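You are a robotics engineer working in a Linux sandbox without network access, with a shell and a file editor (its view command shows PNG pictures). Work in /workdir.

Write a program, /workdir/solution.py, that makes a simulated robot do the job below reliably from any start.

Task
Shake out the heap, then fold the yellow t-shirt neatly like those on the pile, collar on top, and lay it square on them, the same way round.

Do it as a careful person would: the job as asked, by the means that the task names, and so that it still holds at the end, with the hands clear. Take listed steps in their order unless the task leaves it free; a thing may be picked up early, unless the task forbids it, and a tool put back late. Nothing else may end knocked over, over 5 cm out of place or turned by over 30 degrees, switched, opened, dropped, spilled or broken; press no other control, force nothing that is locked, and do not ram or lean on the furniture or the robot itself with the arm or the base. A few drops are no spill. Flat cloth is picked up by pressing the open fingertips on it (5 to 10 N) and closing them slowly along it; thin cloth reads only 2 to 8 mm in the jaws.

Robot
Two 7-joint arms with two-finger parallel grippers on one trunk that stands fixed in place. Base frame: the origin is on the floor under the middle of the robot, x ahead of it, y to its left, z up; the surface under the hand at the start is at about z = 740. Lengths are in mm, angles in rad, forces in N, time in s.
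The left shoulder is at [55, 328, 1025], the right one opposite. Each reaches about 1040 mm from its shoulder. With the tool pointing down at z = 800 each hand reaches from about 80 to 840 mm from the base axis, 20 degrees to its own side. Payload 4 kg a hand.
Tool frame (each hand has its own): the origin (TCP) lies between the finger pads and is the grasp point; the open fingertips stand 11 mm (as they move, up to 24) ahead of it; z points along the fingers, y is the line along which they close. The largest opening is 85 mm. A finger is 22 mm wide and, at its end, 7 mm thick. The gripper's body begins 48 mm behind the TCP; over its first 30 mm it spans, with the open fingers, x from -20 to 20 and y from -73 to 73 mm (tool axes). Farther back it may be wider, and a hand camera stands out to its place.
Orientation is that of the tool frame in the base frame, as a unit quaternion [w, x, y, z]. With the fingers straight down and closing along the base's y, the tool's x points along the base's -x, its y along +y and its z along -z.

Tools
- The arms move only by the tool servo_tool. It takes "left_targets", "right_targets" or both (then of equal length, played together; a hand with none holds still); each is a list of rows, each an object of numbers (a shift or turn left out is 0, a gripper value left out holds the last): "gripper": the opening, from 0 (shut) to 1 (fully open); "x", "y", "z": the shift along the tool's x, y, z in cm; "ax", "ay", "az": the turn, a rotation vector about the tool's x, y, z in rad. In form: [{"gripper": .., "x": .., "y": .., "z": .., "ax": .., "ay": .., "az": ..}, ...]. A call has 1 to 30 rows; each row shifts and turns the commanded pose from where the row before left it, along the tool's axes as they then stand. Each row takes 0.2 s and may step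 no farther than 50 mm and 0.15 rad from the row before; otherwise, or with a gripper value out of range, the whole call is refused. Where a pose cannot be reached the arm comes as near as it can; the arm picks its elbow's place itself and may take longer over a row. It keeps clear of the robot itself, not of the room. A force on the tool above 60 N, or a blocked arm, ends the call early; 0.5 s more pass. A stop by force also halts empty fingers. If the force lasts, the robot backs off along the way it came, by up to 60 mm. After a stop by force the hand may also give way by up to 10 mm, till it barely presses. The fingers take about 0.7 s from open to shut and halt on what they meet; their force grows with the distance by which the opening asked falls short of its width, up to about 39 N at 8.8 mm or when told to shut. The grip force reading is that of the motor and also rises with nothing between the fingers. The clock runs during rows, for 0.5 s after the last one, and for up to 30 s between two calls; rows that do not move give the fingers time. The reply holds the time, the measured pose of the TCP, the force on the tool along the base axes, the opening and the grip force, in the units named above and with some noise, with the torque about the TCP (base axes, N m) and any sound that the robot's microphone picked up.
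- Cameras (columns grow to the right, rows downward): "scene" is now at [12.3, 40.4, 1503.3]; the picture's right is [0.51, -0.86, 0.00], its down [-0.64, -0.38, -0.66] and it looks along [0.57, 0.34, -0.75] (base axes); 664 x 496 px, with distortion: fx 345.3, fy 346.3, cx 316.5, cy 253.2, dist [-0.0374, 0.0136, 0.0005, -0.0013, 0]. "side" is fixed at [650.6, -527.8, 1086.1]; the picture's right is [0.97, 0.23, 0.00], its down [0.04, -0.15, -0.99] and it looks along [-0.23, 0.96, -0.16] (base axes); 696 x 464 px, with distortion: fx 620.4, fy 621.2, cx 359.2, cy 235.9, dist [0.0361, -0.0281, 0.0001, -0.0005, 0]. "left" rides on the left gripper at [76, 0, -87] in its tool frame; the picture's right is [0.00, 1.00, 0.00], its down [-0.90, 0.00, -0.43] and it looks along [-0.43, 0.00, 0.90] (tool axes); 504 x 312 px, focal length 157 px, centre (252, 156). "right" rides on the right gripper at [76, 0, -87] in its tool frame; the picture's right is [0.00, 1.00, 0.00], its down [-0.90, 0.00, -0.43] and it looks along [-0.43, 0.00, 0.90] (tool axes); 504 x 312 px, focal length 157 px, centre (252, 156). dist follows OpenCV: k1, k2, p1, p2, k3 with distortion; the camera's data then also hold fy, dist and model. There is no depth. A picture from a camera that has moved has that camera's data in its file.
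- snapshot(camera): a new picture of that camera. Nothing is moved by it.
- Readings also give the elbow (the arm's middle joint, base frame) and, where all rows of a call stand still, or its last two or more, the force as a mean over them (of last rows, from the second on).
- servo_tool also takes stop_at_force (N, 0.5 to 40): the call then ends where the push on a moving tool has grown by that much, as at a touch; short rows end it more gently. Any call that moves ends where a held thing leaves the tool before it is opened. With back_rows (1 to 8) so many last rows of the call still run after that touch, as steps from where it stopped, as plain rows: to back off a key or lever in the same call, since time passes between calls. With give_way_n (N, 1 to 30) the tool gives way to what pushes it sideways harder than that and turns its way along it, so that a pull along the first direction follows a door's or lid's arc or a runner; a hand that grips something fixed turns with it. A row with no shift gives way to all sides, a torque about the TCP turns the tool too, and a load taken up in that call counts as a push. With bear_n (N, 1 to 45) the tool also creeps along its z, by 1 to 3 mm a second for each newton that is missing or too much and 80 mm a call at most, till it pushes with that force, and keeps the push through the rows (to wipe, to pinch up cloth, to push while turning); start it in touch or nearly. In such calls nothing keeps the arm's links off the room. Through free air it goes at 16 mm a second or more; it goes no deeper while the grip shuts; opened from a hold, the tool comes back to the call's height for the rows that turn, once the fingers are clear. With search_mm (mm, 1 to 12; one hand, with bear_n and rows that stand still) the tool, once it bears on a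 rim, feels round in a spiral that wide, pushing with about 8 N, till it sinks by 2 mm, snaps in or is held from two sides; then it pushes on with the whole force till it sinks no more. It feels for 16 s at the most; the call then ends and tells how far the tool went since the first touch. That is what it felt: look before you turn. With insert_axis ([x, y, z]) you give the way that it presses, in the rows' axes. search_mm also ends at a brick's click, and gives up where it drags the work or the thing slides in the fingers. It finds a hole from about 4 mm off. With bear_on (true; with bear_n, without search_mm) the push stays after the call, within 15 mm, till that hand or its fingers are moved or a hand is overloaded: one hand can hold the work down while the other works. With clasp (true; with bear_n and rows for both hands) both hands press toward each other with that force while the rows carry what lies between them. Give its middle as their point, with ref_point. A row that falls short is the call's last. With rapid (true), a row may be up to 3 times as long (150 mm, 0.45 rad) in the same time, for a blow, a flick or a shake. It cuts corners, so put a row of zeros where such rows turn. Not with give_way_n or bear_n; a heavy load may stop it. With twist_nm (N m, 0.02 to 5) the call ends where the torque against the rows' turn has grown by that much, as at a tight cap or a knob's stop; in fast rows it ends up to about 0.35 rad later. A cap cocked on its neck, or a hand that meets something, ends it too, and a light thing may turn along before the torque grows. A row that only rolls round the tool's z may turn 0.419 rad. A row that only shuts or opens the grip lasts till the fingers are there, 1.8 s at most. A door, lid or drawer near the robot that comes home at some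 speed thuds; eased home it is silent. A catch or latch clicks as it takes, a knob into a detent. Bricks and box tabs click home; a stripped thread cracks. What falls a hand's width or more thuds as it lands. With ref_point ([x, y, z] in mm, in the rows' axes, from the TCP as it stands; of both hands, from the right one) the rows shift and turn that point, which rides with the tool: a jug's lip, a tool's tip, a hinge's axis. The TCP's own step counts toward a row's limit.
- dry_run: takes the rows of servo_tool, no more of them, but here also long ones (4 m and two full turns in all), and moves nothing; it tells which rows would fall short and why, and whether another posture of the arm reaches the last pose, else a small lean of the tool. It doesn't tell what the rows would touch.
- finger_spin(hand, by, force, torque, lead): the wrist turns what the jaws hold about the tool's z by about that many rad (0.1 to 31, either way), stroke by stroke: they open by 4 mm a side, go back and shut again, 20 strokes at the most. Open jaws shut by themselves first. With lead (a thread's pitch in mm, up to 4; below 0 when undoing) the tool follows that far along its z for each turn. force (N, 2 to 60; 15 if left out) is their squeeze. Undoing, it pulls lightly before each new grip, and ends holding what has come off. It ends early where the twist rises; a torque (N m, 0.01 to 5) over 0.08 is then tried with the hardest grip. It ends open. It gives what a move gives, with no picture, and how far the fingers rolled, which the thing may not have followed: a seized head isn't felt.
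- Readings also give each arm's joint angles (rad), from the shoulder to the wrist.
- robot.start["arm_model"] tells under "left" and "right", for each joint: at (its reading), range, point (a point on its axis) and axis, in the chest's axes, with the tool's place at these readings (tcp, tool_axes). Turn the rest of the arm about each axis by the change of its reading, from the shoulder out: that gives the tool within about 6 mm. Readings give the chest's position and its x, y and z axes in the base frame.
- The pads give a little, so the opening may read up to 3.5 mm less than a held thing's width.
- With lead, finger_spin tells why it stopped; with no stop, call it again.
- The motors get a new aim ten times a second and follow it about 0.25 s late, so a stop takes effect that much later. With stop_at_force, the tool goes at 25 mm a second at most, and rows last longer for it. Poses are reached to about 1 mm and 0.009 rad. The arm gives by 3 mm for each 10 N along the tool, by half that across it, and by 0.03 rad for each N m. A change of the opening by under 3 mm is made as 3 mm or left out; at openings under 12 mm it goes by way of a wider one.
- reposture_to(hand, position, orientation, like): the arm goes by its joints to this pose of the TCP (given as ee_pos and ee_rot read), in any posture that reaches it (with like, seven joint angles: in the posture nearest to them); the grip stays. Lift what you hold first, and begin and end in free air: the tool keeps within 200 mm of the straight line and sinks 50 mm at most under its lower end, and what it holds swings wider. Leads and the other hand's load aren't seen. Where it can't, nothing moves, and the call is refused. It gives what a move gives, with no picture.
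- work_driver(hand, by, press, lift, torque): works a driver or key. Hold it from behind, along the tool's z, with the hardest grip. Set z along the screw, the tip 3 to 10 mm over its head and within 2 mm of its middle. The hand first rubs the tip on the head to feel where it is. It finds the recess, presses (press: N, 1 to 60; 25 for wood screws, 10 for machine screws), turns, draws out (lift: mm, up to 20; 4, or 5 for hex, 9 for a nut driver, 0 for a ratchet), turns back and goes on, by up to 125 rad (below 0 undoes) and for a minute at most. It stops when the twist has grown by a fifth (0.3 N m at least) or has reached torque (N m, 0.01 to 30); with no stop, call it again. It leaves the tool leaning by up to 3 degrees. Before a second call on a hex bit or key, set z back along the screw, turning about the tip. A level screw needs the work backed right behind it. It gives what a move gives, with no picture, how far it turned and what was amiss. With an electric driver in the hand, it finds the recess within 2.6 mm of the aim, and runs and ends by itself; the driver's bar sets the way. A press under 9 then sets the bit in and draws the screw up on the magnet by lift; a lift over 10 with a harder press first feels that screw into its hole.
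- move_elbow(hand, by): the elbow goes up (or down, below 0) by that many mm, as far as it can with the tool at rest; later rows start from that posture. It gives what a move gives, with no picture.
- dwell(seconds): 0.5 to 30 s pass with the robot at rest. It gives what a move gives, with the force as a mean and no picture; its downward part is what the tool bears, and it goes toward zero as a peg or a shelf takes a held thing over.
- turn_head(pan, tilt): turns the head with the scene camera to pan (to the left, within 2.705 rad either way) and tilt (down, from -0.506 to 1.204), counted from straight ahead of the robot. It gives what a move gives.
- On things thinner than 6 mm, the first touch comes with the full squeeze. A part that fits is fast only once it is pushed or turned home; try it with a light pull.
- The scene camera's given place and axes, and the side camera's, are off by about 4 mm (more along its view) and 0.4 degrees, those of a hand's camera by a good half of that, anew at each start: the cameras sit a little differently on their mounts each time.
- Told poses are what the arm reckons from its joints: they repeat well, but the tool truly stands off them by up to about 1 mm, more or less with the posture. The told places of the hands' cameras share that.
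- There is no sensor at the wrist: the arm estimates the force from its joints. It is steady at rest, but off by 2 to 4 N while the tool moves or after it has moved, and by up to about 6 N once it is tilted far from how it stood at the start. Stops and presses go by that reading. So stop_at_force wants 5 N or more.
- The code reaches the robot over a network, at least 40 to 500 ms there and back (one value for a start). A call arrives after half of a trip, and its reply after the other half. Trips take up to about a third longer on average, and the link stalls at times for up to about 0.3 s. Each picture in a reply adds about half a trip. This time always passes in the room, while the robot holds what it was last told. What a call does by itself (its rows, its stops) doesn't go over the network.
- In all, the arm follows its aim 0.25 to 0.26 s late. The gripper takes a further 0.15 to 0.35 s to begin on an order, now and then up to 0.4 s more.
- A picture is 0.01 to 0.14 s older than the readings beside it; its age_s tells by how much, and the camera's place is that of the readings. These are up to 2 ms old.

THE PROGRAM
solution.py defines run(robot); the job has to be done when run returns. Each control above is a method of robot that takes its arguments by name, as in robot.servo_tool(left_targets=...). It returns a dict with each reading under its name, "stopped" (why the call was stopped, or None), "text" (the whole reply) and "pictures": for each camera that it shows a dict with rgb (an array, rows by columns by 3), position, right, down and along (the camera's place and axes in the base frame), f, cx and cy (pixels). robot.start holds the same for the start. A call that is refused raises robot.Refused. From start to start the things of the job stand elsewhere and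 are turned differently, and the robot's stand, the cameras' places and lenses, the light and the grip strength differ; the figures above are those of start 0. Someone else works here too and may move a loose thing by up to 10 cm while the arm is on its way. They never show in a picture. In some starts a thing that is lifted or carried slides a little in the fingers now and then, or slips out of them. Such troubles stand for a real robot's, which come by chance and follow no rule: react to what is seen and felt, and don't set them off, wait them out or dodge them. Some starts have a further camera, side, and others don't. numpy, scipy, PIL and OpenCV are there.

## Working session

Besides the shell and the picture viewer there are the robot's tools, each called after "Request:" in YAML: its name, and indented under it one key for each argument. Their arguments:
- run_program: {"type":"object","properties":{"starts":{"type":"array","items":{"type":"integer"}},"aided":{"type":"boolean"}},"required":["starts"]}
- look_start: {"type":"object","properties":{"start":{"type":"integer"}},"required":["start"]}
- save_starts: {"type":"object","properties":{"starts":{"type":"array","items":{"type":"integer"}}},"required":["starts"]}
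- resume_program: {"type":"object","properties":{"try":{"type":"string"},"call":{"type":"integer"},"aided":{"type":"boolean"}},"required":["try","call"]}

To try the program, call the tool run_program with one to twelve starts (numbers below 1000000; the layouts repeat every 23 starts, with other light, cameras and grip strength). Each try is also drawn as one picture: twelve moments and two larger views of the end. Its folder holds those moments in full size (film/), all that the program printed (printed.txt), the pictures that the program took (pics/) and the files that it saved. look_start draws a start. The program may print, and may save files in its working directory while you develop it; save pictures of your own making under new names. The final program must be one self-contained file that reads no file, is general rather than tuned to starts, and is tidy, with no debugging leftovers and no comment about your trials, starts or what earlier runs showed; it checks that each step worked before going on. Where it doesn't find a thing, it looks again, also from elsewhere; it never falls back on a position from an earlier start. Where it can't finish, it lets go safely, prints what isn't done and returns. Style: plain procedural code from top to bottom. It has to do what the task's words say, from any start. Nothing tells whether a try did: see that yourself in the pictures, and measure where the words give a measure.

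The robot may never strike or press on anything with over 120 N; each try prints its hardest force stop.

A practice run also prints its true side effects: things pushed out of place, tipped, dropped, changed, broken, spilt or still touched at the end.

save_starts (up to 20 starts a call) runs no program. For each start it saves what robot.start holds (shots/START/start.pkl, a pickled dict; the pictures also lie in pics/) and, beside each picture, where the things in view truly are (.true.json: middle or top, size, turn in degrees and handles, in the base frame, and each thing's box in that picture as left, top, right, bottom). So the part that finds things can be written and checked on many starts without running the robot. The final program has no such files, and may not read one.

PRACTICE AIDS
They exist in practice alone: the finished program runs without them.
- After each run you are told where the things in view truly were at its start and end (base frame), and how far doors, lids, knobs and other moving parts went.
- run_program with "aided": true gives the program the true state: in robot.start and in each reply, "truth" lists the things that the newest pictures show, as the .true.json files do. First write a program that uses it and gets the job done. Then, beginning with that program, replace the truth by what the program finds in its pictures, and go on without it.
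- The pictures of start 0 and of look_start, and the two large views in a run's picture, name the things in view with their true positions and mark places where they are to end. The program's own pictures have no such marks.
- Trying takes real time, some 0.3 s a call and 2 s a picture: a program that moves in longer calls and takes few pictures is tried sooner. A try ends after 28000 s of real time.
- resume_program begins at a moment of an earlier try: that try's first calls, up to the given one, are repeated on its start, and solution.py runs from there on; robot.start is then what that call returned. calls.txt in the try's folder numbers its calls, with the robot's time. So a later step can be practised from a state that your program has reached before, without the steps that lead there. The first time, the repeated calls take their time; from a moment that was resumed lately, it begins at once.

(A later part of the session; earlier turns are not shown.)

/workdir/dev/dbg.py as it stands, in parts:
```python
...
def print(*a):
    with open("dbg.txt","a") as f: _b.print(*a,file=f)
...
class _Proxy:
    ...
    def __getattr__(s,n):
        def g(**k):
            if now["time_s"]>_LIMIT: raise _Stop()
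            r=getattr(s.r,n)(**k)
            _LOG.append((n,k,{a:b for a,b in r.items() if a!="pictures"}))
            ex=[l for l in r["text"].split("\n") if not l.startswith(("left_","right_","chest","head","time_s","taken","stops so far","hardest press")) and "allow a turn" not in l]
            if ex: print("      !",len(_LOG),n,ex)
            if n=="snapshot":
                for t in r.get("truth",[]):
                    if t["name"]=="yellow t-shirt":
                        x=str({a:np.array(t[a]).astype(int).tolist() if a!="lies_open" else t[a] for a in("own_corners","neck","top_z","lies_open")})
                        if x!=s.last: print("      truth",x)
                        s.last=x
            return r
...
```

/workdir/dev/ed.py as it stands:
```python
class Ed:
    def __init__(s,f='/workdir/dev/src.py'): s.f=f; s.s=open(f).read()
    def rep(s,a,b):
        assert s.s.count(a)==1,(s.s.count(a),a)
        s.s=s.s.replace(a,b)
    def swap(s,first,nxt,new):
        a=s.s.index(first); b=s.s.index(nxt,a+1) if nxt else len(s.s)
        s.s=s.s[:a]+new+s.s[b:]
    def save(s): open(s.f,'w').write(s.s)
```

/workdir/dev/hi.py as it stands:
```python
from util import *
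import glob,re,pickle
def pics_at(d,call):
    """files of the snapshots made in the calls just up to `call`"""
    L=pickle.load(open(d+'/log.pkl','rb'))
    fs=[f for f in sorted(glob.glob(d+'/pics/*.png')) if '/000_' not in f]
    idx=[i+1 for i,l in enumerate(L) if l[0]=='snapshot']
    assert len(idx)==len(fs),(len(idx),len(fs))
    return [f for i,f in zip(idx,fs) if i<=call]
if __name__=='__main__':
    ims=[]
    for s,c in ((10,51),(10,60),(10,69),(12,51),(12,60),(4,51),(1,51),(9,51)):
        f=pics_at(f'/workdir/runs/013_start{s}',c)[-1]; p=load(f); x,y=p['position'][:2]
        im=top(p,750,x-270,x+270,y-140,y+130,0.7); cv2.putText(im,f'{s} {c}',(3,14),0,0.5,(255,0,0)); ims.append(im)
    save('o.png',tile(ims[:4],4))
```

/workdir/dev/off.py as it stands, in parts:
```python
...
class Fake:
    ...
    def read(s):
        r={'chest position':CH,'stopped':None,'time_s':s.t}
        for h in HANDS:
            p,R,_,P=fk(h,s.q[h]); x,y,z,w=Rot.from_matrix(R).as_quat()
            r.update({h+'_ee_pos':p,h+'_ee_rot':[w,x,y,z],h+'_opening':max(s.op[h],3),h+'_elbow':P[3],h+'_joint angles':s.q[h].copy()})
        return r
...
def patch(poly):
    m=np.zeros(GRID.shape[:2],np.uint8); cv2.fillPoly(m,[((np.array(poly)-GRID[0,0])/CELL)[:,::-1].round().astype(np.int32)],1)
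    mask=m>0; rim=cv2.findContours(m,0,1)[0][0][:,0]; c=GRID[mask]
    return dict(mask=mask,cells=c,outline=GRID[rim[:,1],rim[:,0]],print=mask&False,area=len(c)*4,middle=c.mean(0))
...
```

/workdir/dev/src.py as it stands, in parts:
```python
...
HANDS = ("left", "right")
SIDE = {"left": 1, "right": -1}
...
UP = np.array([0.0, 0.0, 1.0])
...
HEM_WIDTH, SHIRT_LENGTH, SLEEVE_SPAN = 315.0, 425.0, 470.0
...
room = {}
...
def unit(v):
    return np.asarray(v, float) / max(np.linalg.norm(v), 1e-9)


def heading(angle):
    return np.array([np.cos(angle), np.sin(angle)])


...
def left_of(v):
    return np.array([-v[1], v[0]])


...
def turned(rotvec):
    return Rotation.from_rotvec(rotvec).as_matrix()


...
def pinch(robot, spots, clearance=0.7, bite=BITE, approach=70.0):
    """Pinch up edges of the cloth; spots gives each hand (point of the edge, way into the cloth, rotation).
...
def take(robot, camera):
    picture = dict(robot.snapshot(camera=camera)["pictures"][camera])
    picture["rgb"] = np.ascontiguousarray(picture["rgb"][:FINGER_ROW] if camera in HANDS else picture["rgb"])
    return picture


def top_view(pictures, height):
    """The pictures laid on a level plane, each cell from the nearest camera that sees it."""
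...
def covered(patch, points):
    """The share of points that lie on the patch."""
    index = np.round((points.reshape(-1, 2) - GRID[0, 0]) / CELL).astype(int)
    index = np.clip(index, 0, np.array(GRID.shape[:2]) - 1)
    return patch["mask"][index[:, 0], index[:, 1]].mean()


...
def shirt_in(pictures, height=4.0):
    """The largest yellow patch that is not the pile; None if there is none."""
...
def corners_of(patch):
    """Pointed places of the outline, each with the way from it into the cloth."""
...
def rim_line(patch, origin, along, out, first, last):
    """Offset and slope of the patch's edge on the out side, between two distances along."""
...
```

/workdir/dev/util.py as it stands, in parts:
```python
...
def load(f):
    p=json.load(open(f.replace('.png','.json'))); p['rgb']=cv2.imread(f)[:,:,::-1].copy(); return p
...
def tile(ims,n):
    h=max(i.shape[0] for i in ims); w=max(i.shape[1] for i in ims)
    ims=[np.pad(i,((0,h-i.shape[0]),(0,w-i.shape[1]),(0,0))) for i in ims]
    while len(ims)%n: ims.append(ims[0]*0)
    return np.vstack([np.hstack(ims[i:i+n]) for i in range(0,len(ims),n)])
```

View /workdir/dev/o2.png

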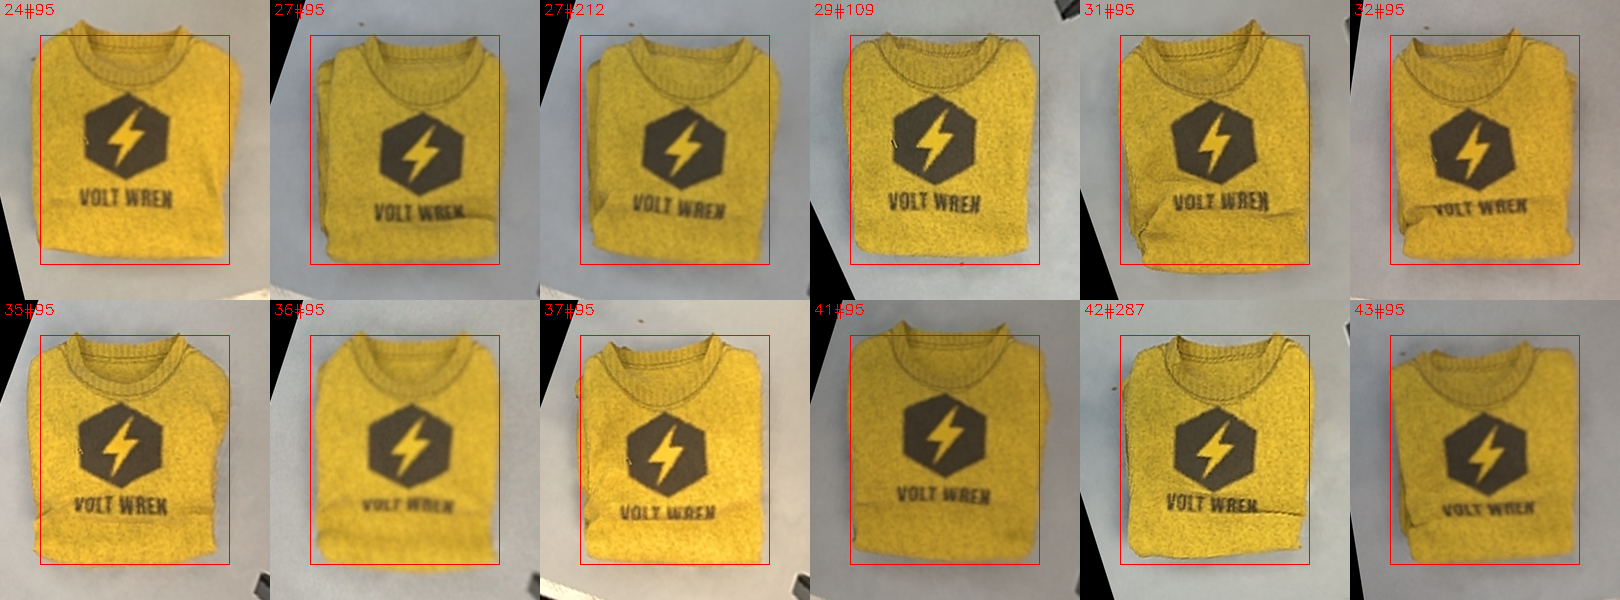

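View /workdir/dev/o.png

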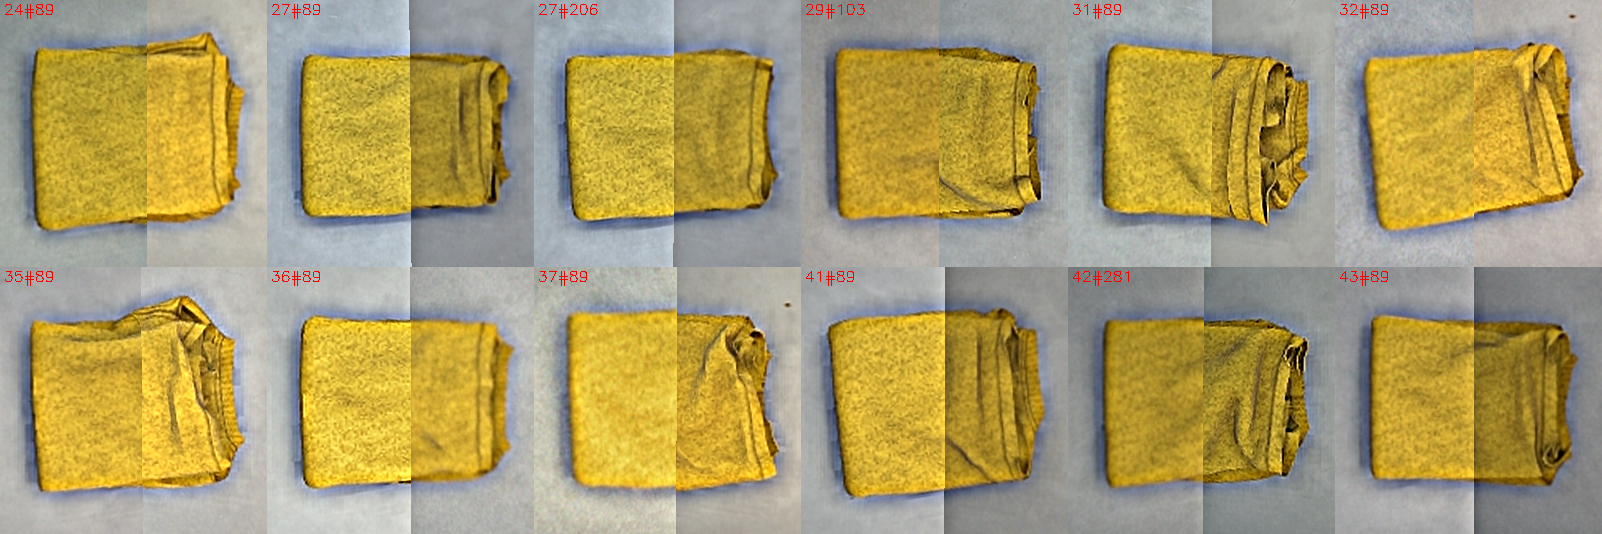

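```bash
cd /workdir/dev && cat maps.py; python3 - <<'E'
import pickle,numpy as np
from scipy.spatial.transform import Rotation as R
np.set_printoptions(precision=2,suppress=True,linewidth=200)
def show(s,a,b,hs):
    L=pickle.load(open(f'../runs/023_start{s}/log.pkl','rb'))
    for i in range(a-1,b):
        n,k,r=L[i]
        for h in hs:
            if h+'_ee_pos' not in r: continue
            w,x,y,z=r[h+'_ee_rot']; M=R.from_quat([x,y,z,w]).as_matrix()
            print(s,i+1,n[:6],h,np.array(r[h+'_ee_pos'])+24*M[:,2],M[:,2],r[h+'_opening'],r[h+'_wrist_force'],r[h+'_elbow'] if i<2 else '',r[h+'_joint angles'] if i<2 else '')
show(48,62,66,['right']); show(48,64,64,['left']); show(42,1,2,['left']); show(42,186,189,['left','right']); show(42,66,67,['left','right'])
E
grep -o "table:[0-9.]*, edge:[0-9.]*" ../runs/023_start4[28]/dbg.txt; ls ../runs/023_start48/*.jpg ../runs/023_start42/*.jpg | sed 's/.*map//' | tr '\n' ' '
```

```text
from util import *
import glob,sys
# maps.py RUN pattern ncols [x0 x1 y0 y1] : tile of map pictures over starts
run,pat,n=sys.argv[1],sys.argv[2],int(sys.argv[3])
x0,x1,y0,y1=map(int,sys.argv[4:8]) if len(sys.argv)>7 else (220,860,-340,420)
ims=[]
for d in sorted(glob.glob(f'/workdir/runs/{run}*')):
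    fs=sorted(glob.glob(d+'/map*.jpg'))
    fs=eval('fs['+pat+']') if ':' in pat else [f for f in fs if any(k in f.split('/')[-1] for k in pat.split(','))]
    for f in fs:
        im=cv2.imread(f)[:,:,::-1]
        im=im[(1100-x1)//2:(1100-x0)//2,(700-y1)//2:(700-y0)//2].copy()
        cv2.putText(im,d.split('start')[-1]+' '+f.split('/')[-1][3:-4],(3,12),0,0.42,(255,0,0)); ims.append(im)
save('/workdir/dev/o.png',tile(ims,n))
48 62 repost right [ 608.47 -135.73  984.4 ] [-0. -0. -1.] 19.9 [-0.8, -0.8, -0.4]  
48 63 servo_ right [872.29 -17.51 756.27] [ 0.48  0.19 -0.86] 45.5 [0.4, 0.3, -1.7]  
48 64 servo_ right [849.76 -21.6  756.63] [ 0.48  0.18 -0.86] 0.0 [-0.8, -0.1, -2.0]  
48 65 servo_ right [874.36 -19.18 755.37] [ 0.49  0.18 -0.86] 45.8 [-0.9, 0.8, 1.8]  
48 66 servo_ right [849.32 -21.55 754.4 ] [ 0.48  0.18 -0.86] 0.0 [0.0, -0.7, -2.5]  
48 64 servo_ left [734.35 249.58 751.5 ] [ 0.01 -0.   -1.  ] 4.5 [0.8, 1.0, 1.3]  
42 1 move_e left [ 254.8  277.6 1032.6] [ 0.  0. -1.] 85.2 [0.3, -0.2, -0.5] [-25.9, 404.0, 1430.0] [0.66, -0.278, 0.284, 2.044, 0.079, 1.365, 2.738]
42 2 servo_ left [ 400.25  197.25 1059.6 ] [-0.  0. -1.] 85.2 [0.7, 0.2, -1.3] [108.0, 301.0, 1442.0] [0.648, 0.129, 0.321, 1.604, -0.038, 1.417, 2.817]
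42 186 servo_ left [667.14 112.77 741.5 ] [ 0.01 -0.01 -1.  ] 44.8 [2.1, 1.5, 1.8]  
42 186 servo_ right [ 643.89 -154.52  740.  ] [ 0. -0. -1.] 45.2 [-2.3, 0.5, 4.6]  
42 187 servo_ left [641.69 117.1  750.2 ] [-0.  0. -1.] 0.0 [-0.2, 0.2, 0.0]  
42 187 servo_ right [ 619.51 -152.73  750.7 ] [ 0.  0. -1.] 4.0 [-0.8, 1.2, -0.9]  
42 188 servo_ left [667.41 114.34 739.7 ] [ 0.   -0.01 -1.  ] 46.0 [2.3, 1.9, 3.9]  
42 188 servo_ right [ 619.6 -152.8  750.8] [ 0.  0. -1.] 4.0 [-1.0, 1.1, -0.8]  
42 189 servo_ left [641.8  116.83 748.4 ] [-0.  0. -1.] 0.0 [0.6, 0.1, -1.6]  
42 189 servo_ right [ 619.6 -152.8  750.7] [ 0.  0. -1.] 4.0 [-0.8, 1.0, -0.3]  
42 66 servo_ left [549.26 240.64 755.7 ] [ 0.56 -0.01 -0.83] 2.8 [0.1, 1.5, 1.1]  
42 66 servo_ right [504.84 -57.54 757.25] [ 0.57 -0.01 -0.82] 2.4 [-0.5, 0.2, 1.2]  
42 67 servo_ left [509.11 241.28 800.37] [ 0.54 -0.01 -0.84] 20.0 [0.0, 1.4, -0.3]  
42 67 servo_ right [465.44 -56.95 801.55] [ 0.57 -0.01 -0.82] 20.4 [0.1, 0.0, 1.1]  
../runs/023_start42/dbg.txt:table:739.90, edge:184.00
../runs/023_start48/dbg.txt:table:739.90, edge:352.00
01_25s_pile1.jpg 02_35s_pile1.jpg 03_39s_shir1.jpg 04_39s_pile1.jpg 05_42s_shir3.jpg 06_74s_shir1.jpg 07_101s_shir1.jpg 08_101s_pile1.jpg 09_104s_shir3.jpg 10_136s_shir2.jpg 11_152s_shir2.jpg 12_163s_shir1.jpg 13_163s_pile1.jpg 14_166s_shir3.jpg 15_194s_shir1.jpg 16_222s_shir1.jpg 17_222s_pile1.jpg 18_225s_shir3.jpg 19_260s_shir1.jpg 20_260s_pile1.jpg 21_263s_shir3.jpg 22_293s_shir1.jpg 23_320s_shir1.jpg 24_320s_pile1.jpg 25_323s_shir3.jpg 26_353s_shir1.jpg 27_382s_shir1.jpg 28_382s_pile1.jpg 29_384s_shir3.jpg 30_420s_shir1.jpg 31_420s_pile1.jpg 32_424s_shir3.jpg 33_449s_shir1.jpg 34_449s_pile1.jpg 35_452s_shir3.jpg 36_482s_shir1.jpg 37_509s_shir1.jpg 38_509s_pile1.jpg 39_512s_shir3.jpg 40_545s_shir1.jpg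 41_545s_pile1.jpg 42_548s_shir3.jpg 43_579s_shir2.jpg 44_595s_shir2.jpg 45_612s_shir2.jpg 46_636s_shir2.jpg 47_639s_pile1.jpg 48_688s_pile1.jpg 01_30s_pile1.jpg 02_40s_pile1.jpg 03_43s_shir1.jpg 04_43s_pile1.jpg 05_46s_shir3.jpg 06_76s_shir1.jpg 07_103s_shir1.jpg 08_103s_pile1.jpg 09_106s_shir3.jpg 10_136s_shir2.jpg 11_161s_shir1.jpg 12_161s_pile1.jpg 13_163s_shir3.jpg 14_186s_shir1.jpg 15_186s_pile1.jpg 16_190s_shir3.jpg 17_214s_shir1.jpg 18_214s_pile1.jpg 19_216s_shir3.jpg 20_246s_shir1.jpg 21_276s_shir1.jpg 22_276s_pile1.jpg 23_279s_shir3.jpg 24_313s_shir1.jpg 25_313s_pile1.jpg 26_316s_shir3.jpg 27_345s_shir1.jpg 28_372s_shir1.jpg 29_372s_pile1.jpg 30_375s_shir3.jpg 31_408s_shir1.jpg 32_408s_pile1.jpg 33_412s_shir3.jpg 34_442s_shir1.jpg 35_471s_shir1.jpg 36_501s_shir1.jpg 37_501s_pile1.jpg 38_503s_shir3.jpg 39_533s_shir1.jpg 40_560s_shir1.jpg 41_560s_pile1.jpg 42_563s_shir3.jpg 43_594s_shir1.jpg 44_623s_shir1.jpg 45_623s_pile1.jpg 46_626s_shir3.jpg 47_656s_shir1.jpg 48_686s_shir1.jpg 
```

```bash
cd /workdir/dev && python3 maps.py 023_start48 shir3,shir2,p20_,p27_,p34_,p35_,p39_,p43_,p47_,p48_ 5 340 920 -300 400; cp o.png o2.png; python3 maps.py 023_start42 p09,p10,p11,p15,p18,p21,p22,p25,p26,p29,p32,p35,p36,p39,p42 5 220 820 -300 400
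```

```text
(no output)
```

View /workdir/dev/o2.png

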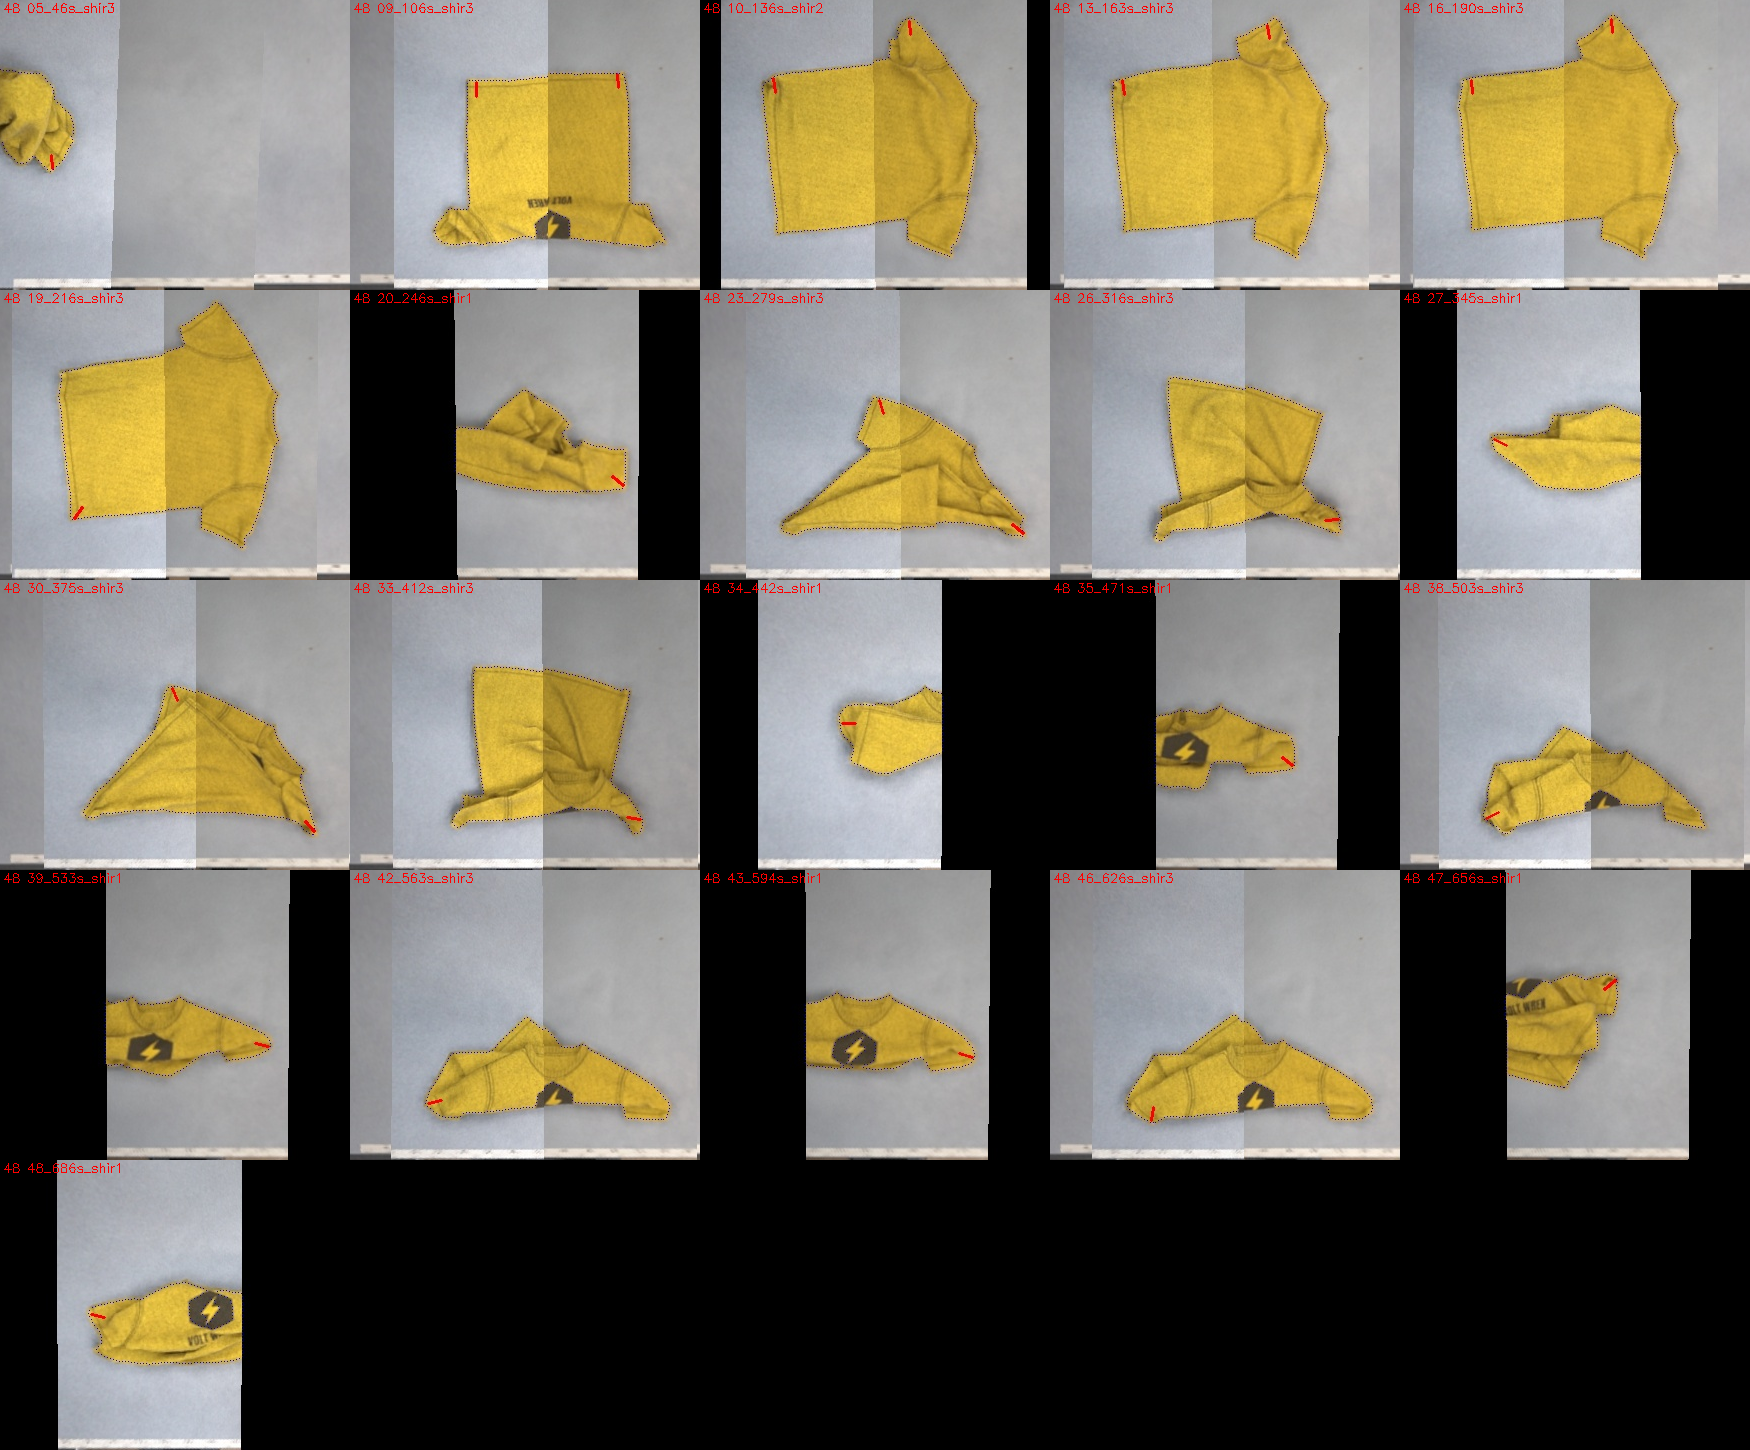

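View /workdir/dev/o.png

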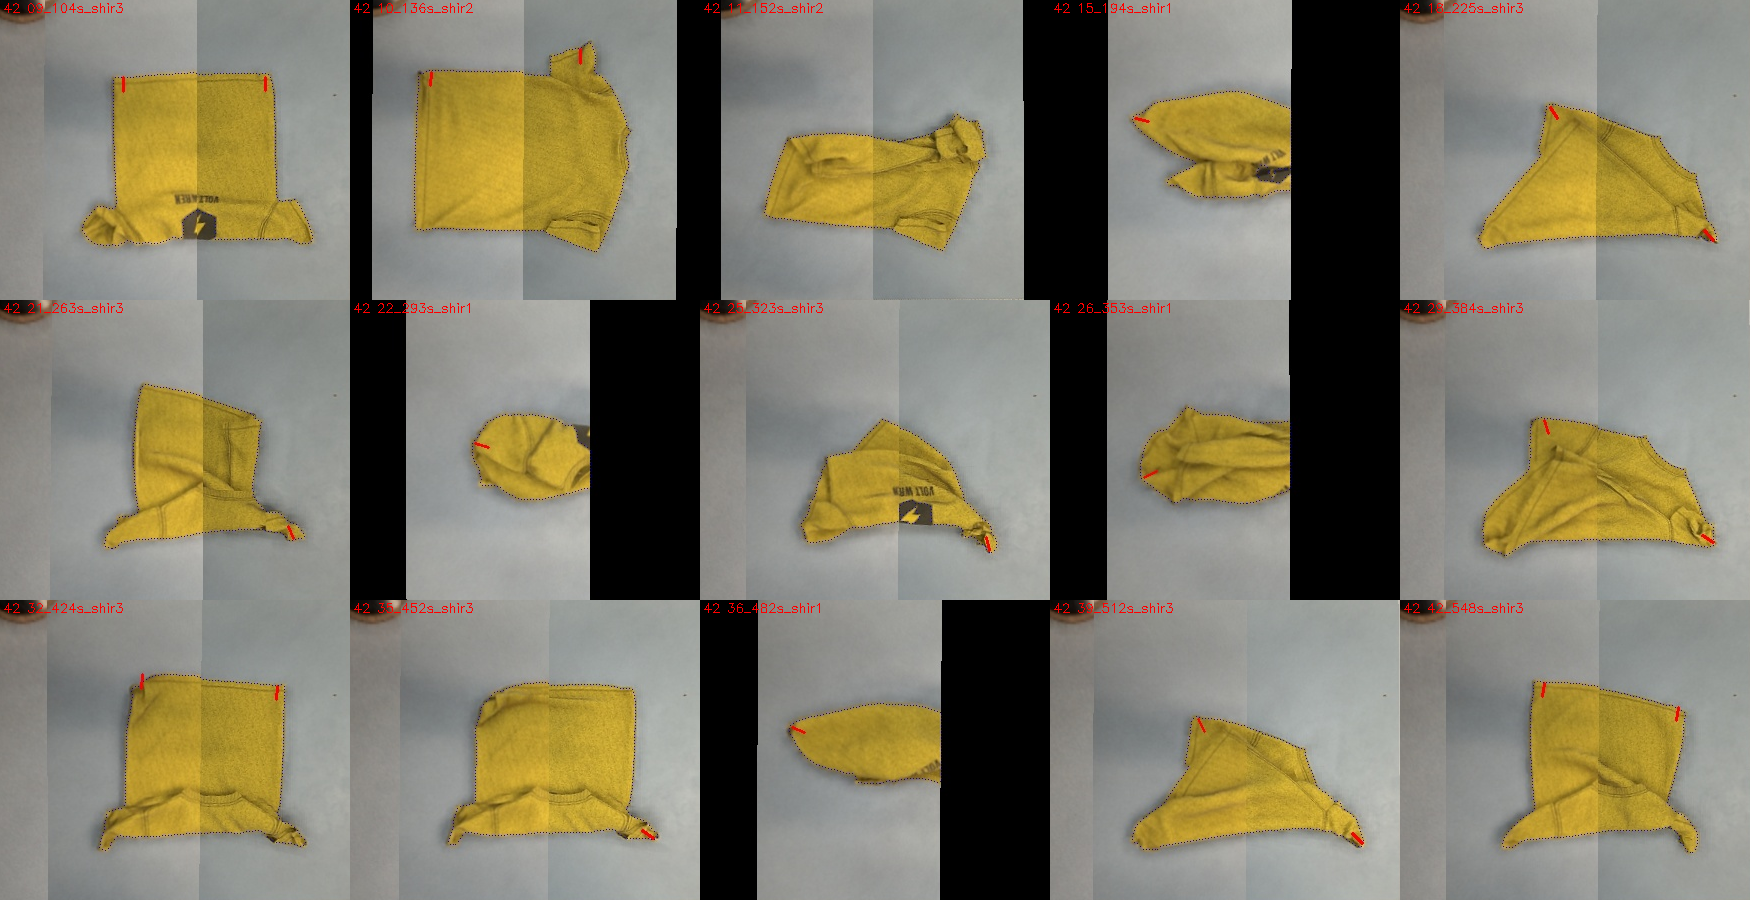

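```bash
cd /workdir/dev && cat t8.py x_carry.py; ls ../runs | tr '\n' ' '
```

```text
from hi import *
import src,src_021
np.set_printoptions(precision=0,suppress=True)
n=0
for d in sorted(glob.glob('/workdir/runs/021_*')+glob.glob('/workdir/runs/018_*')+glob.glob('/workdir/runs/013_*')):
    t=open(d+'/dbg.txt').read()
    m=re.findall(r'pile:\{middle:\[ *(\S+) +(\S+?) *\], along:<(\S+)>',t)[-1]; x,y,a=map(float,m)
    src.room.update(table=740.,edge=200.,pile=dict(middle=np.array([x,y]),along=src.heading(np.radians(a)),length=215,width=181,height=42))
    fs=pics_at(d,999)
    for f,g in zip(fs,fs[1:]):
        if f.endswith('left.png') and g.endswith('right.png'):
            sh=src.shirt_in([dict(p,rgb=p['rgb'][:165].copy()) for p in (load(f),load(g))]); a,b=src_021.hem_of(sh),src.hem_of(sh); n+=1
            if (a is None)!=(b is None) or (a and (np.linalg.norm(a['middle']-b['middle'])>7 or a['up']@b['up']<.998 or abs(a['half']+3-b['half'])>8)): print(f[14:],sh['area'],a and (a['middle'],round(src.angle_of(a['up']),2),round(a['half'])),b and (b['middle'],round(src.angle_of(b['up']),2),round(b['half'])))
print(n)


def run(robot):
    now.update(robot.start)
    room["table"] = 740.0
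    seed = int(abs(robot.start["right_ee_pos"][0]*10+robot.start["left_ee_pos"][1]*1000))
    rng = np.random.default_rng(seed)
    ready_arms(robot)
    room["table"] = 752.0
    global holds
    piles=[(396,-510,-14),(450,-356,10),(449,-498,22),(409,-478,17),(390,-400,-20),(380,-380,20),(600,-530,-20)]
    for i in range(len(piles))[int(robot.start["left_ee_pos"][1]==342.3)::2]:
        x,y,a=piles[i]
        room["pile"]=dict(middle=np.array([x,y],float),along=heading(np.radians(a)),length=215,width=181,height=42)
        room["middle"]=np.array([max(510,x+rng.uniform(-20,60)), np.clip(y + 420, 50, 100)])
        up=heading(-PI/2+rng.uniform(-.08,.12))
        box=dict(middle=room["middle"]+[rng.uniform(-10,30),-113],along=up,length=216,width=185)
        print("CASE",piles[i],_short(box))
        try:
            park(robot)
            xx,yy=box["middle"]
            move(robot,{h:[(above([xx,yy+SIDE[h]*186],259),pointing_down(-SIDE[h]*PI/2))] for h in HANDS})
            grips = {"left": tilted(pointing_down(-PI / 2), [0, -1], 0.35), "right": pointing_down(-PI / 2)}
            holds=lambda h: True
            settle_arm(robot, "right", above(box["middle"] + [20, -130], 220), 0.0, -0.9)
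            pinch(robot,{h:(box["middle"]+SIDE[h]*60*left_of(-up)-108*up,up,turned(angle_of(-up)*UP)@grips[h]) for h in HANDS},2.8,35)
            carry(robot,box,grips)
        except Setback as e: print("Setback",e)
        holds=lambda h: False
        try: let_go(robot)
        except Exception as e: print("Setback let_go",e)
    del room["pile"]
002_start1 004_start0 005_start0 006_start0 006_start1 007_start0 008_start0 009_start0 010_start0 011_start0 012_start1 012_start10 012_start12 012_start17 012_start2 012_start9 013_start0 013_start1 013_start10 013_start12 013_start17 013_start2 013_start3 013_start4 013_start5 013_start6 013_start7 013_start9 014_start0 014_start2 014_start4 014_start6 014_start9 015_start0 015_start2 015_start4 015_start6 016_start2 017_start0 017_start2 018_start10 018_start11 018_start13 018_start14 018_start15 018_start16 018_start17 018_start18 018_start2 018_start3 018_start7 018_start8 019_start0 020_start0 021_start10 021_start11 021_start13 021_start15 021_start16 021_start17 021_start19 021_start2 021_start20 021_start3 021_start7 021_start8 022_start21 022_start22 022_start23 022_start25 022_start26 022_start28 022_start30 022_start33 022_start34 022_start38 022_start39 022_start40 023_start24 023_start27 023_start29 023_start31 023_start32 023_start35 023_start36 023_start37 023_start41 023_start42 023_start43 023_start48 
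```

```bash
cd /workdir/dev && cp src.py src_023.py && cat > t11.py <<'E'
from hi import *
import src
out=[]
for d in sorted(sum((glob.glob(f'/workdir/runs/{r}_*') for r in '013 018 021 022 023'.split()),[])):
    t=open(d+'/dbg.txt').read(); L=pickle.load(open(d+'/log.pkl','rb'))
    m=re.findall(r'box_of -> \{middle:\[ *(\S+) +(-[3-5]\d\d\S*?) *\], along:<(\S+)>',t)[-1]; x,y,a=map(float,m)
    src.room.update(table=740.,edge=200.,pile=dict(middle=np.array([x,y]),along=src.heading(np.radians(a)),length=215,width=181,height=42))
    for mm in re.finditer(r'#(\d+)\] (spread|lay_by_hem)',t):
        nx=[i+2 for i,l in enumerate(L[:-1]) if l[0]=='snapshot' and l[1]['camera']=='left' and L[i+1][0]=='snapshot' and i+1>int(mm[1])]
        if not nx: continue
        fs=pics_at(d,nx[0])[-2:]; ps=[dict(p,rgb=p['rgb'][:165].copy()) for p in map(load,fs)]
        sh=src.shirt_in(ps); col=src.top_view(ps,4).astype('u1')
        tr=[np.array(q['own_corners'])[:2,:2] for q in L[nx[0]-1][2].get('truth',[]) if q['name']=='yellow t-shirt']
        out.append((d[14:].replace('_start','/')+'#'+mm[1]+mm[2][0],sh,col[60:400,300:650],tr[0] if tr else None))
pickle.dump(out,open('/tmp/spreads.pkl','wb')); print(len(out))
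E
python3 t11.py
cat > t12.py <<'E'
from hi import *
import src,src_023
out=pickle.load(open('/tmp/spreads.pkl','rb')); ims=[]
for name,sh,col,tr in out:
    a,b=src_023.hem_of(sh),src.hem_of(sh)
    if a is None or b is None or np.linalg.norm(a['middle']-b['middle'])>8 or a['up']@b['up']<.998:
        im=col.copy()
        if b:
            for e in b['corners']:
                px=lambda p:(int((p[1]+900)/2-300),int((p[0]-100)/2-60)); cv2.line(im,px(e),px(e+27*b['up']),(255,0,0),3)
        im=cv2.resize(im[::-1,::-1],None,fx=.6,fy=.6,interpolation=cv2.INTER_AREA); cv2.putText(im,name+(' old' if a else ''),(3,12),0,0.4,(255,0,0)); ims.append(im)
save('o.png',tile(ims,8)); print(len(ims))
E
python3 - <<'E'
from ed import Ed
e=Ed()
e.swap('def hem_of','def lay_strip','''def edge_point(patch, near, inward):
    """Where the patch's edge crosses the line through near, which leads into the cloth the given way."""
    return near - rim_line(patch, near, left_of(inward), -inward, -12, 13)[0] * inward


def hem_of(patch):
    """Middle of the hem, the way from it to the collar and a point by each corner; None unless it lies open."""
    best, hem = 0.9, None
    for (a, _), (b, _) in itertools.permutations(corners_of(patch), 2):
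        span = np.linalg.norm(b - a)
        axes = np.array([unit(b - a), left_of(unit(b - a))])
        u, v = ((patch["cells"] - a) @ axes.T).T
        band = u[(v > 20) & (v < 40)]
        if span < 0.7 * HEM_WIDTH or not len(band) or not 0.85 < np.ptp(band) / HEM_WIDTH < 1.1:
            continue
        middle, half = a + (band.min() + band.max()) / 2 * axes[0], np.ptp(band) / 2
        u, v = np.linspace(14 - half, half - 14, 30), np.linspace(20, 160, 15)
        inside, outside = (np.vstack([np.column_stack([u, 0 * u + depth])]
                                     + [np.column_stack([s * (half + margin * (1 + v / 60)), v]) for s in (-1, 1)])
                           for depth, margin in ((22, -12), (-14, 10)))
        score = covered(patch, middle + inside @ axes) - covered(patch, middle + outside @ axes) + span / 2e4
        if score > best:
            corners = [edge_point(patch, middle + s * (half - 19) * axes[0], axes[1]) for s in (-1, 1)]
            best, hem = score, {"middle": middle, "up": axes[1], "corners": corners}
    return hem


''')
e.save()
E
python3 t12.py
```

```text
181
44
```

View /workdir/dev/o.png

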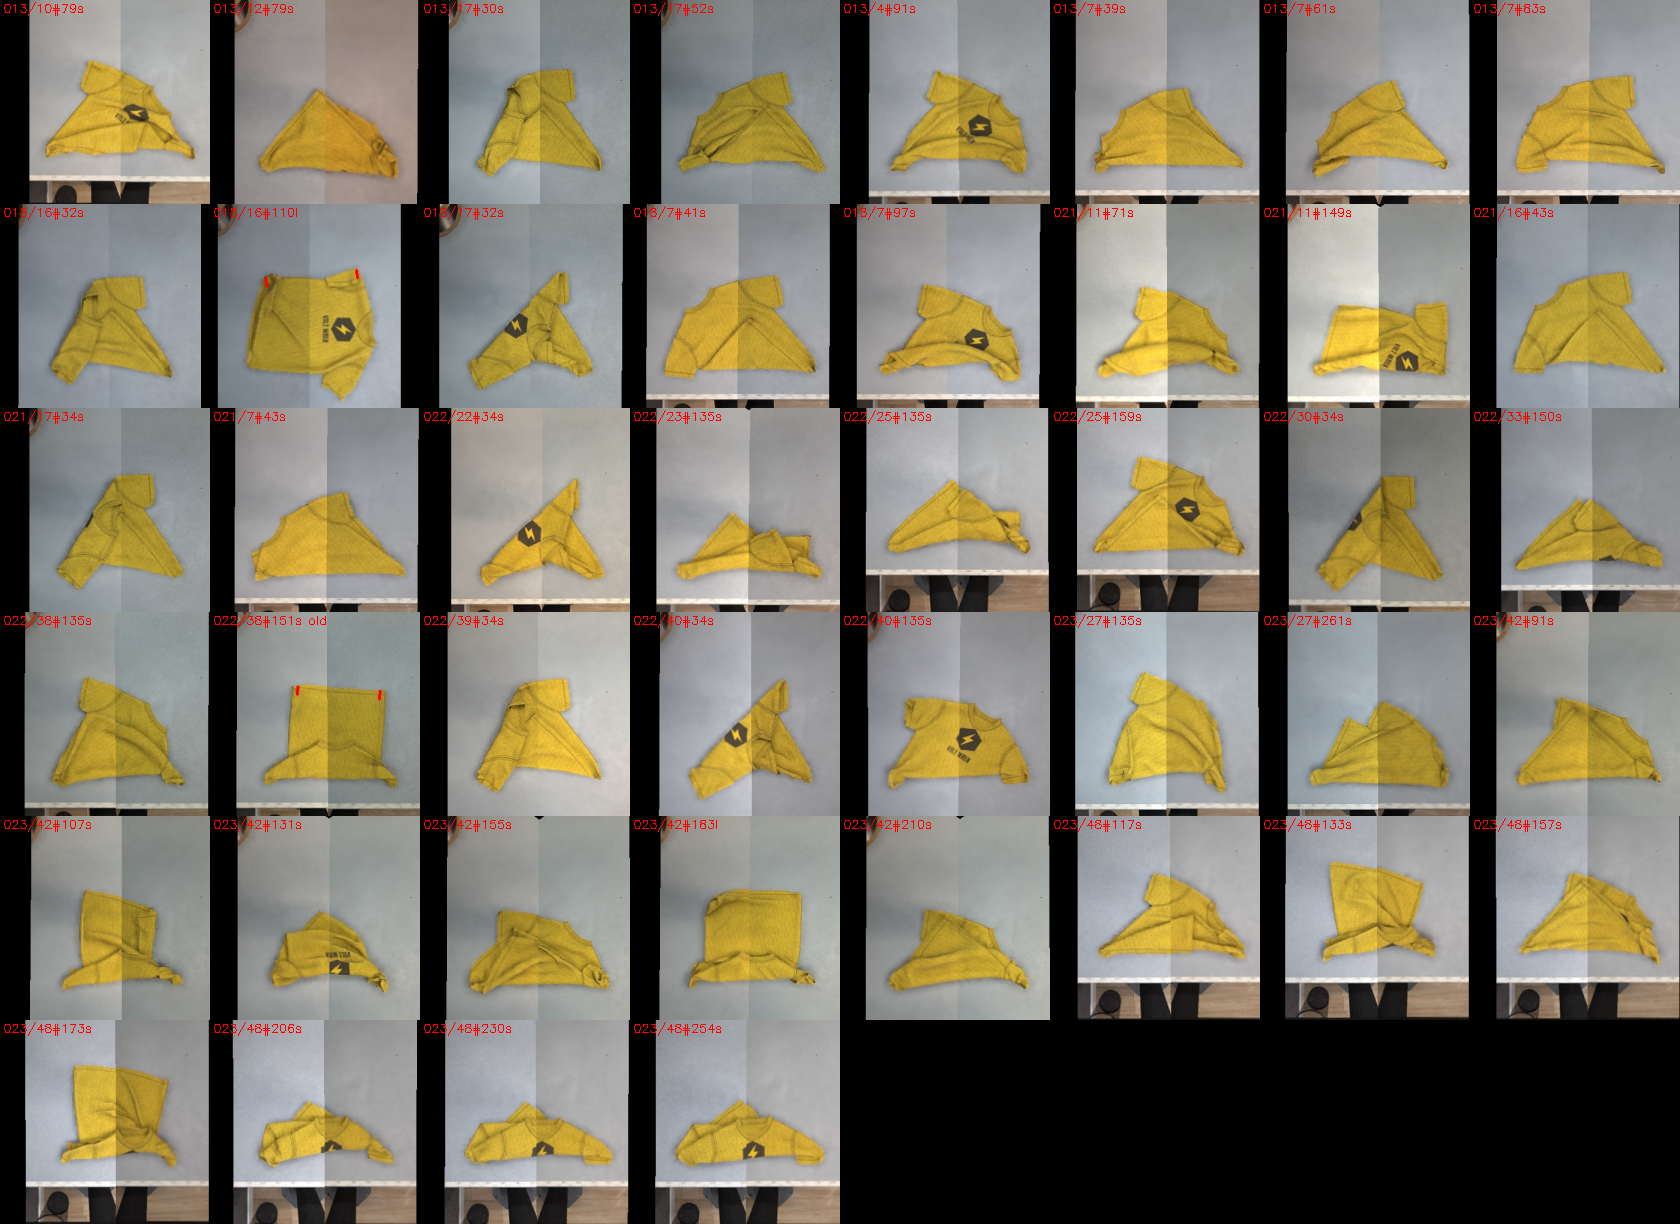

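```bash
cd /workdir/dev && cat > t13.py <<'E'
from hi import *
from src import *
np.set_printoptions(precision=0,suppress=True,linewidth=200)
out=pickle.load(open('/tmp/spreads.pkl','rb'))
for name,patch,col,tr in out:
  if name in('023/48#133s','023/48#173s','018/16#110l','022/38#151s','023/42#183l'):
    for (a, _), (b, _) in itertools.permutations(corners_of(patch), 2):
        span = np.linalg.norm(b - a)
        axes = np.array([unit(b - a), left_of(unit(b - a))])
        u, v = ((patch["cells"] - a) @ axes.T).T
        band = u[(v > 20) & (v < 40)]; vm=v.min()
        if span < 0.7 * HEM_WIDTH or not len(band) or not 0.8 < np.ptp(band) / HEM_WIDTH < 1.15 or vm<-60: continue
        middle, half = a + (band.min() + band.max()) / 2 * axes[0], np.ptp(band) / 2
        u, v = np.linspace(14 - half, half - 14, 30), np.linspace(20, 160, 15)
        inside, outside = (np.vstack([np.column_stack([u, 0 * u + depth])]+ [np.column_stack([s * (half + margin * (1 + v / 60)), v]) for s in (-1, 1)]) for depth, margin in ((22, -12), (-14, 10)))
        print(name,a,b,round(span),round(2*half),round(vm),[round(covered(patch,middle+x[s]@axes),2) for x in(inside,outside) for s in(slice(30),slice(30,45),slice(45,60))])
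import src_023
print(sorted(round(2*h['half']) for h in (src_023.hem_of(o[1]) for o in out) if h)[::6])
E
python3 t13.py | sed 's/np.float64//g'
```

```text
018/16#110l [244. -40.] [ 434. -152.] 221 256 -13 [(0.93), (0.93), (0.93), (0.0), (0.0), (0.8)]
018/16#110l [244. -40.] [ 532. -142.] 306 347 -42 [(0.93), (0.73), (0.93), (0.7), (0.0), (0.6)]
018/16#110l [ 434. -152.] [678. -94.] 251 308 -13 [(0.93), (0.93), (1.0), (0.0), (0.73), (0.0)]
018/16#110l [678. -94.] [656. 212.] 307 341 -7 [(0.97), (1.0), (1.0), (0.0), (0.0), (0.33)]
018/16#110l [656. 212.] [364. 276.] 299 319 -17 [(1.0), (1.0), (1.0), (0.4), (0.0), (0.0)]
022/38#151s [ 326. -224.] [ 636. -182.] 313 325 -3 [(0.6), (0.13), (1.0), (0.0), (0.0), (0.0)]
022/38#151s [ 636. -182.] [656.  62.] 245 311 0 [(1.0), (1.0), (1.0), (0.0), (0.0), (0.0)]
022/38#151s [ 636. -182.] [646. 124.] 306 312 -12 [(1.0), (1.0), (1.0), (0.0), (0.0), (0.0)]
022/38#151s [656.  62.] [326. 210.] 362 355 -52 [(0.9), (1.0), (0.2), (0.43), (0.27), (0.0)]
022/38#151s [646. 124.] [354. 216.] 306 350 0 [(0.5), (1.0), (0.2), (0.0), (0.0), (0.0)]
022/38#151s [646. 124.] [326. 210.] 331 338 -13 [(0.63), (1.0), (0.53), (0.0), (0.0), (0.0)]
022/38#151s [ 314. -206.] [ 636. -182.] 323 302 -20 [(0.87), (1.0), (1.0), (0.0), (0.0), (0.0)]
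023/42#183l [ 340. -212.] [ 638. -168.] 301 310 -5 [(0.67), (1.0), (1.0), (0.0), (0.0), (0.0)]
023/42#183l [ 638. -168.] [634. 110.] 278 310 -19 [(1.0), (1.0), (1.0), (0.4), (0.0), (0.0)]
023/42#183l [ 638. -168.] [600. 138.] 308 324 -41 [(1.0), (1.0), (1.0), (0.83), (0.0), (0.0)]
023/42#183l [634. 110.] [334. 202.] 314 326 -17 [(0.93), (1.0), (0.6), (0.17), (0.2), (0.0)]
023/42#183l [600. 138.] [334. 202.] 274 311 -1 [(0.8), (1.0), (1.0), (0.0), (0.47), (0.0)]
023/48#133s [424. 188.] [ 462. -182.] 372 354 -29 [(0.93), (0.33), (0.4), (0.07), (0.0), (0.0)]
023/48#133s [ 432. -176.] [ 668. -146.] 238 252 -10 [(0.47), (0.6), (1.0), (0.0), (0.0), (0.53)]
023/48#133s [ 668. -146.] [744. 156.] 311 312 -20 [(1.0), (1.0), (0.93), (0.3), (0.0), (0.0)]
023/48#133s [744. 156.] [424. 188.] 322 318 -5 [(0.73), (1.0), (1.0), (0.0), (0.0), (0.0)]
023/48#173s [ 414. -180.] [ 696. -160.] 283 282 -8 [(0.53), (0.27), (1.0), (0.0), (0.0), (0.4)]
023/48#173s [ 440. -186.] [ 696. -160.] 257 297 0 [(0.53), (0.07), (1.0), (0.0), (0.0), (0.47)]
023/48#173s [ 696. -160.] [744. 146.] 310 316 -19 [(1.0), (1.0), (1.0), (0.27), (0.0), (0.0)]
023/48#173s [744. 146.] [432. 194.] 316 325 -5 [(0.67), (1.0), (1.0), (0.0), (0.0), (0.0)]
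023/48#173s [744. 146.] [424. 184.] 322 314 -12 [(0.7), (1.0), (1.0), (0.0), (0.0), (0.0)]
023/48#173s [432. 194.] [ 440. -186.] 380 358 -28 [(0.93), (0.4), (0.53), (0.03), (0.0), (0.0)]
[302, 308, 311, 312, 313, 314, 314, 315, 315, 316, 316, 317, 318, 318, 319, 319, 320, 320, 321, 322, 322, 323, 324]
```

```bash
cd /workdir/dev && python3 - <<'E'
from ed import Ed
e=Ed()
e.rep("not 0.85 < np.ptp(band) / HEM_WIDTH < 1.1:","not 0.87 < np.ptp(band) / HEM_WIDTH < 1.07:")
e.rep("(-14, 10)))","(-27, 10)))")
e.rep("best, hem = 0.9, None","best, hem = 0.965, None")
e.rep('''    pinch(robot, {hand: (hem["middle"] + SIDE[hand] * (hem["half"] - 19) * left_of(heading(facing)), hem["up"],
                         turned(facing * UP) @ grips[hand]) for hand in HANDS}, approach=35)
''','''    corners = sorted(hem["corners"], key=lambda corner: -corner @ left_of(heading(facing)))
    pinch(robot, {hand: (corner, hem["up"], turned(facing * UP) @ grips[hand]) for hand, corner in zip(HANDS, corners)},
          approach=35)
''')
e.save()
E
python3 t12.py
```

```text
55
```

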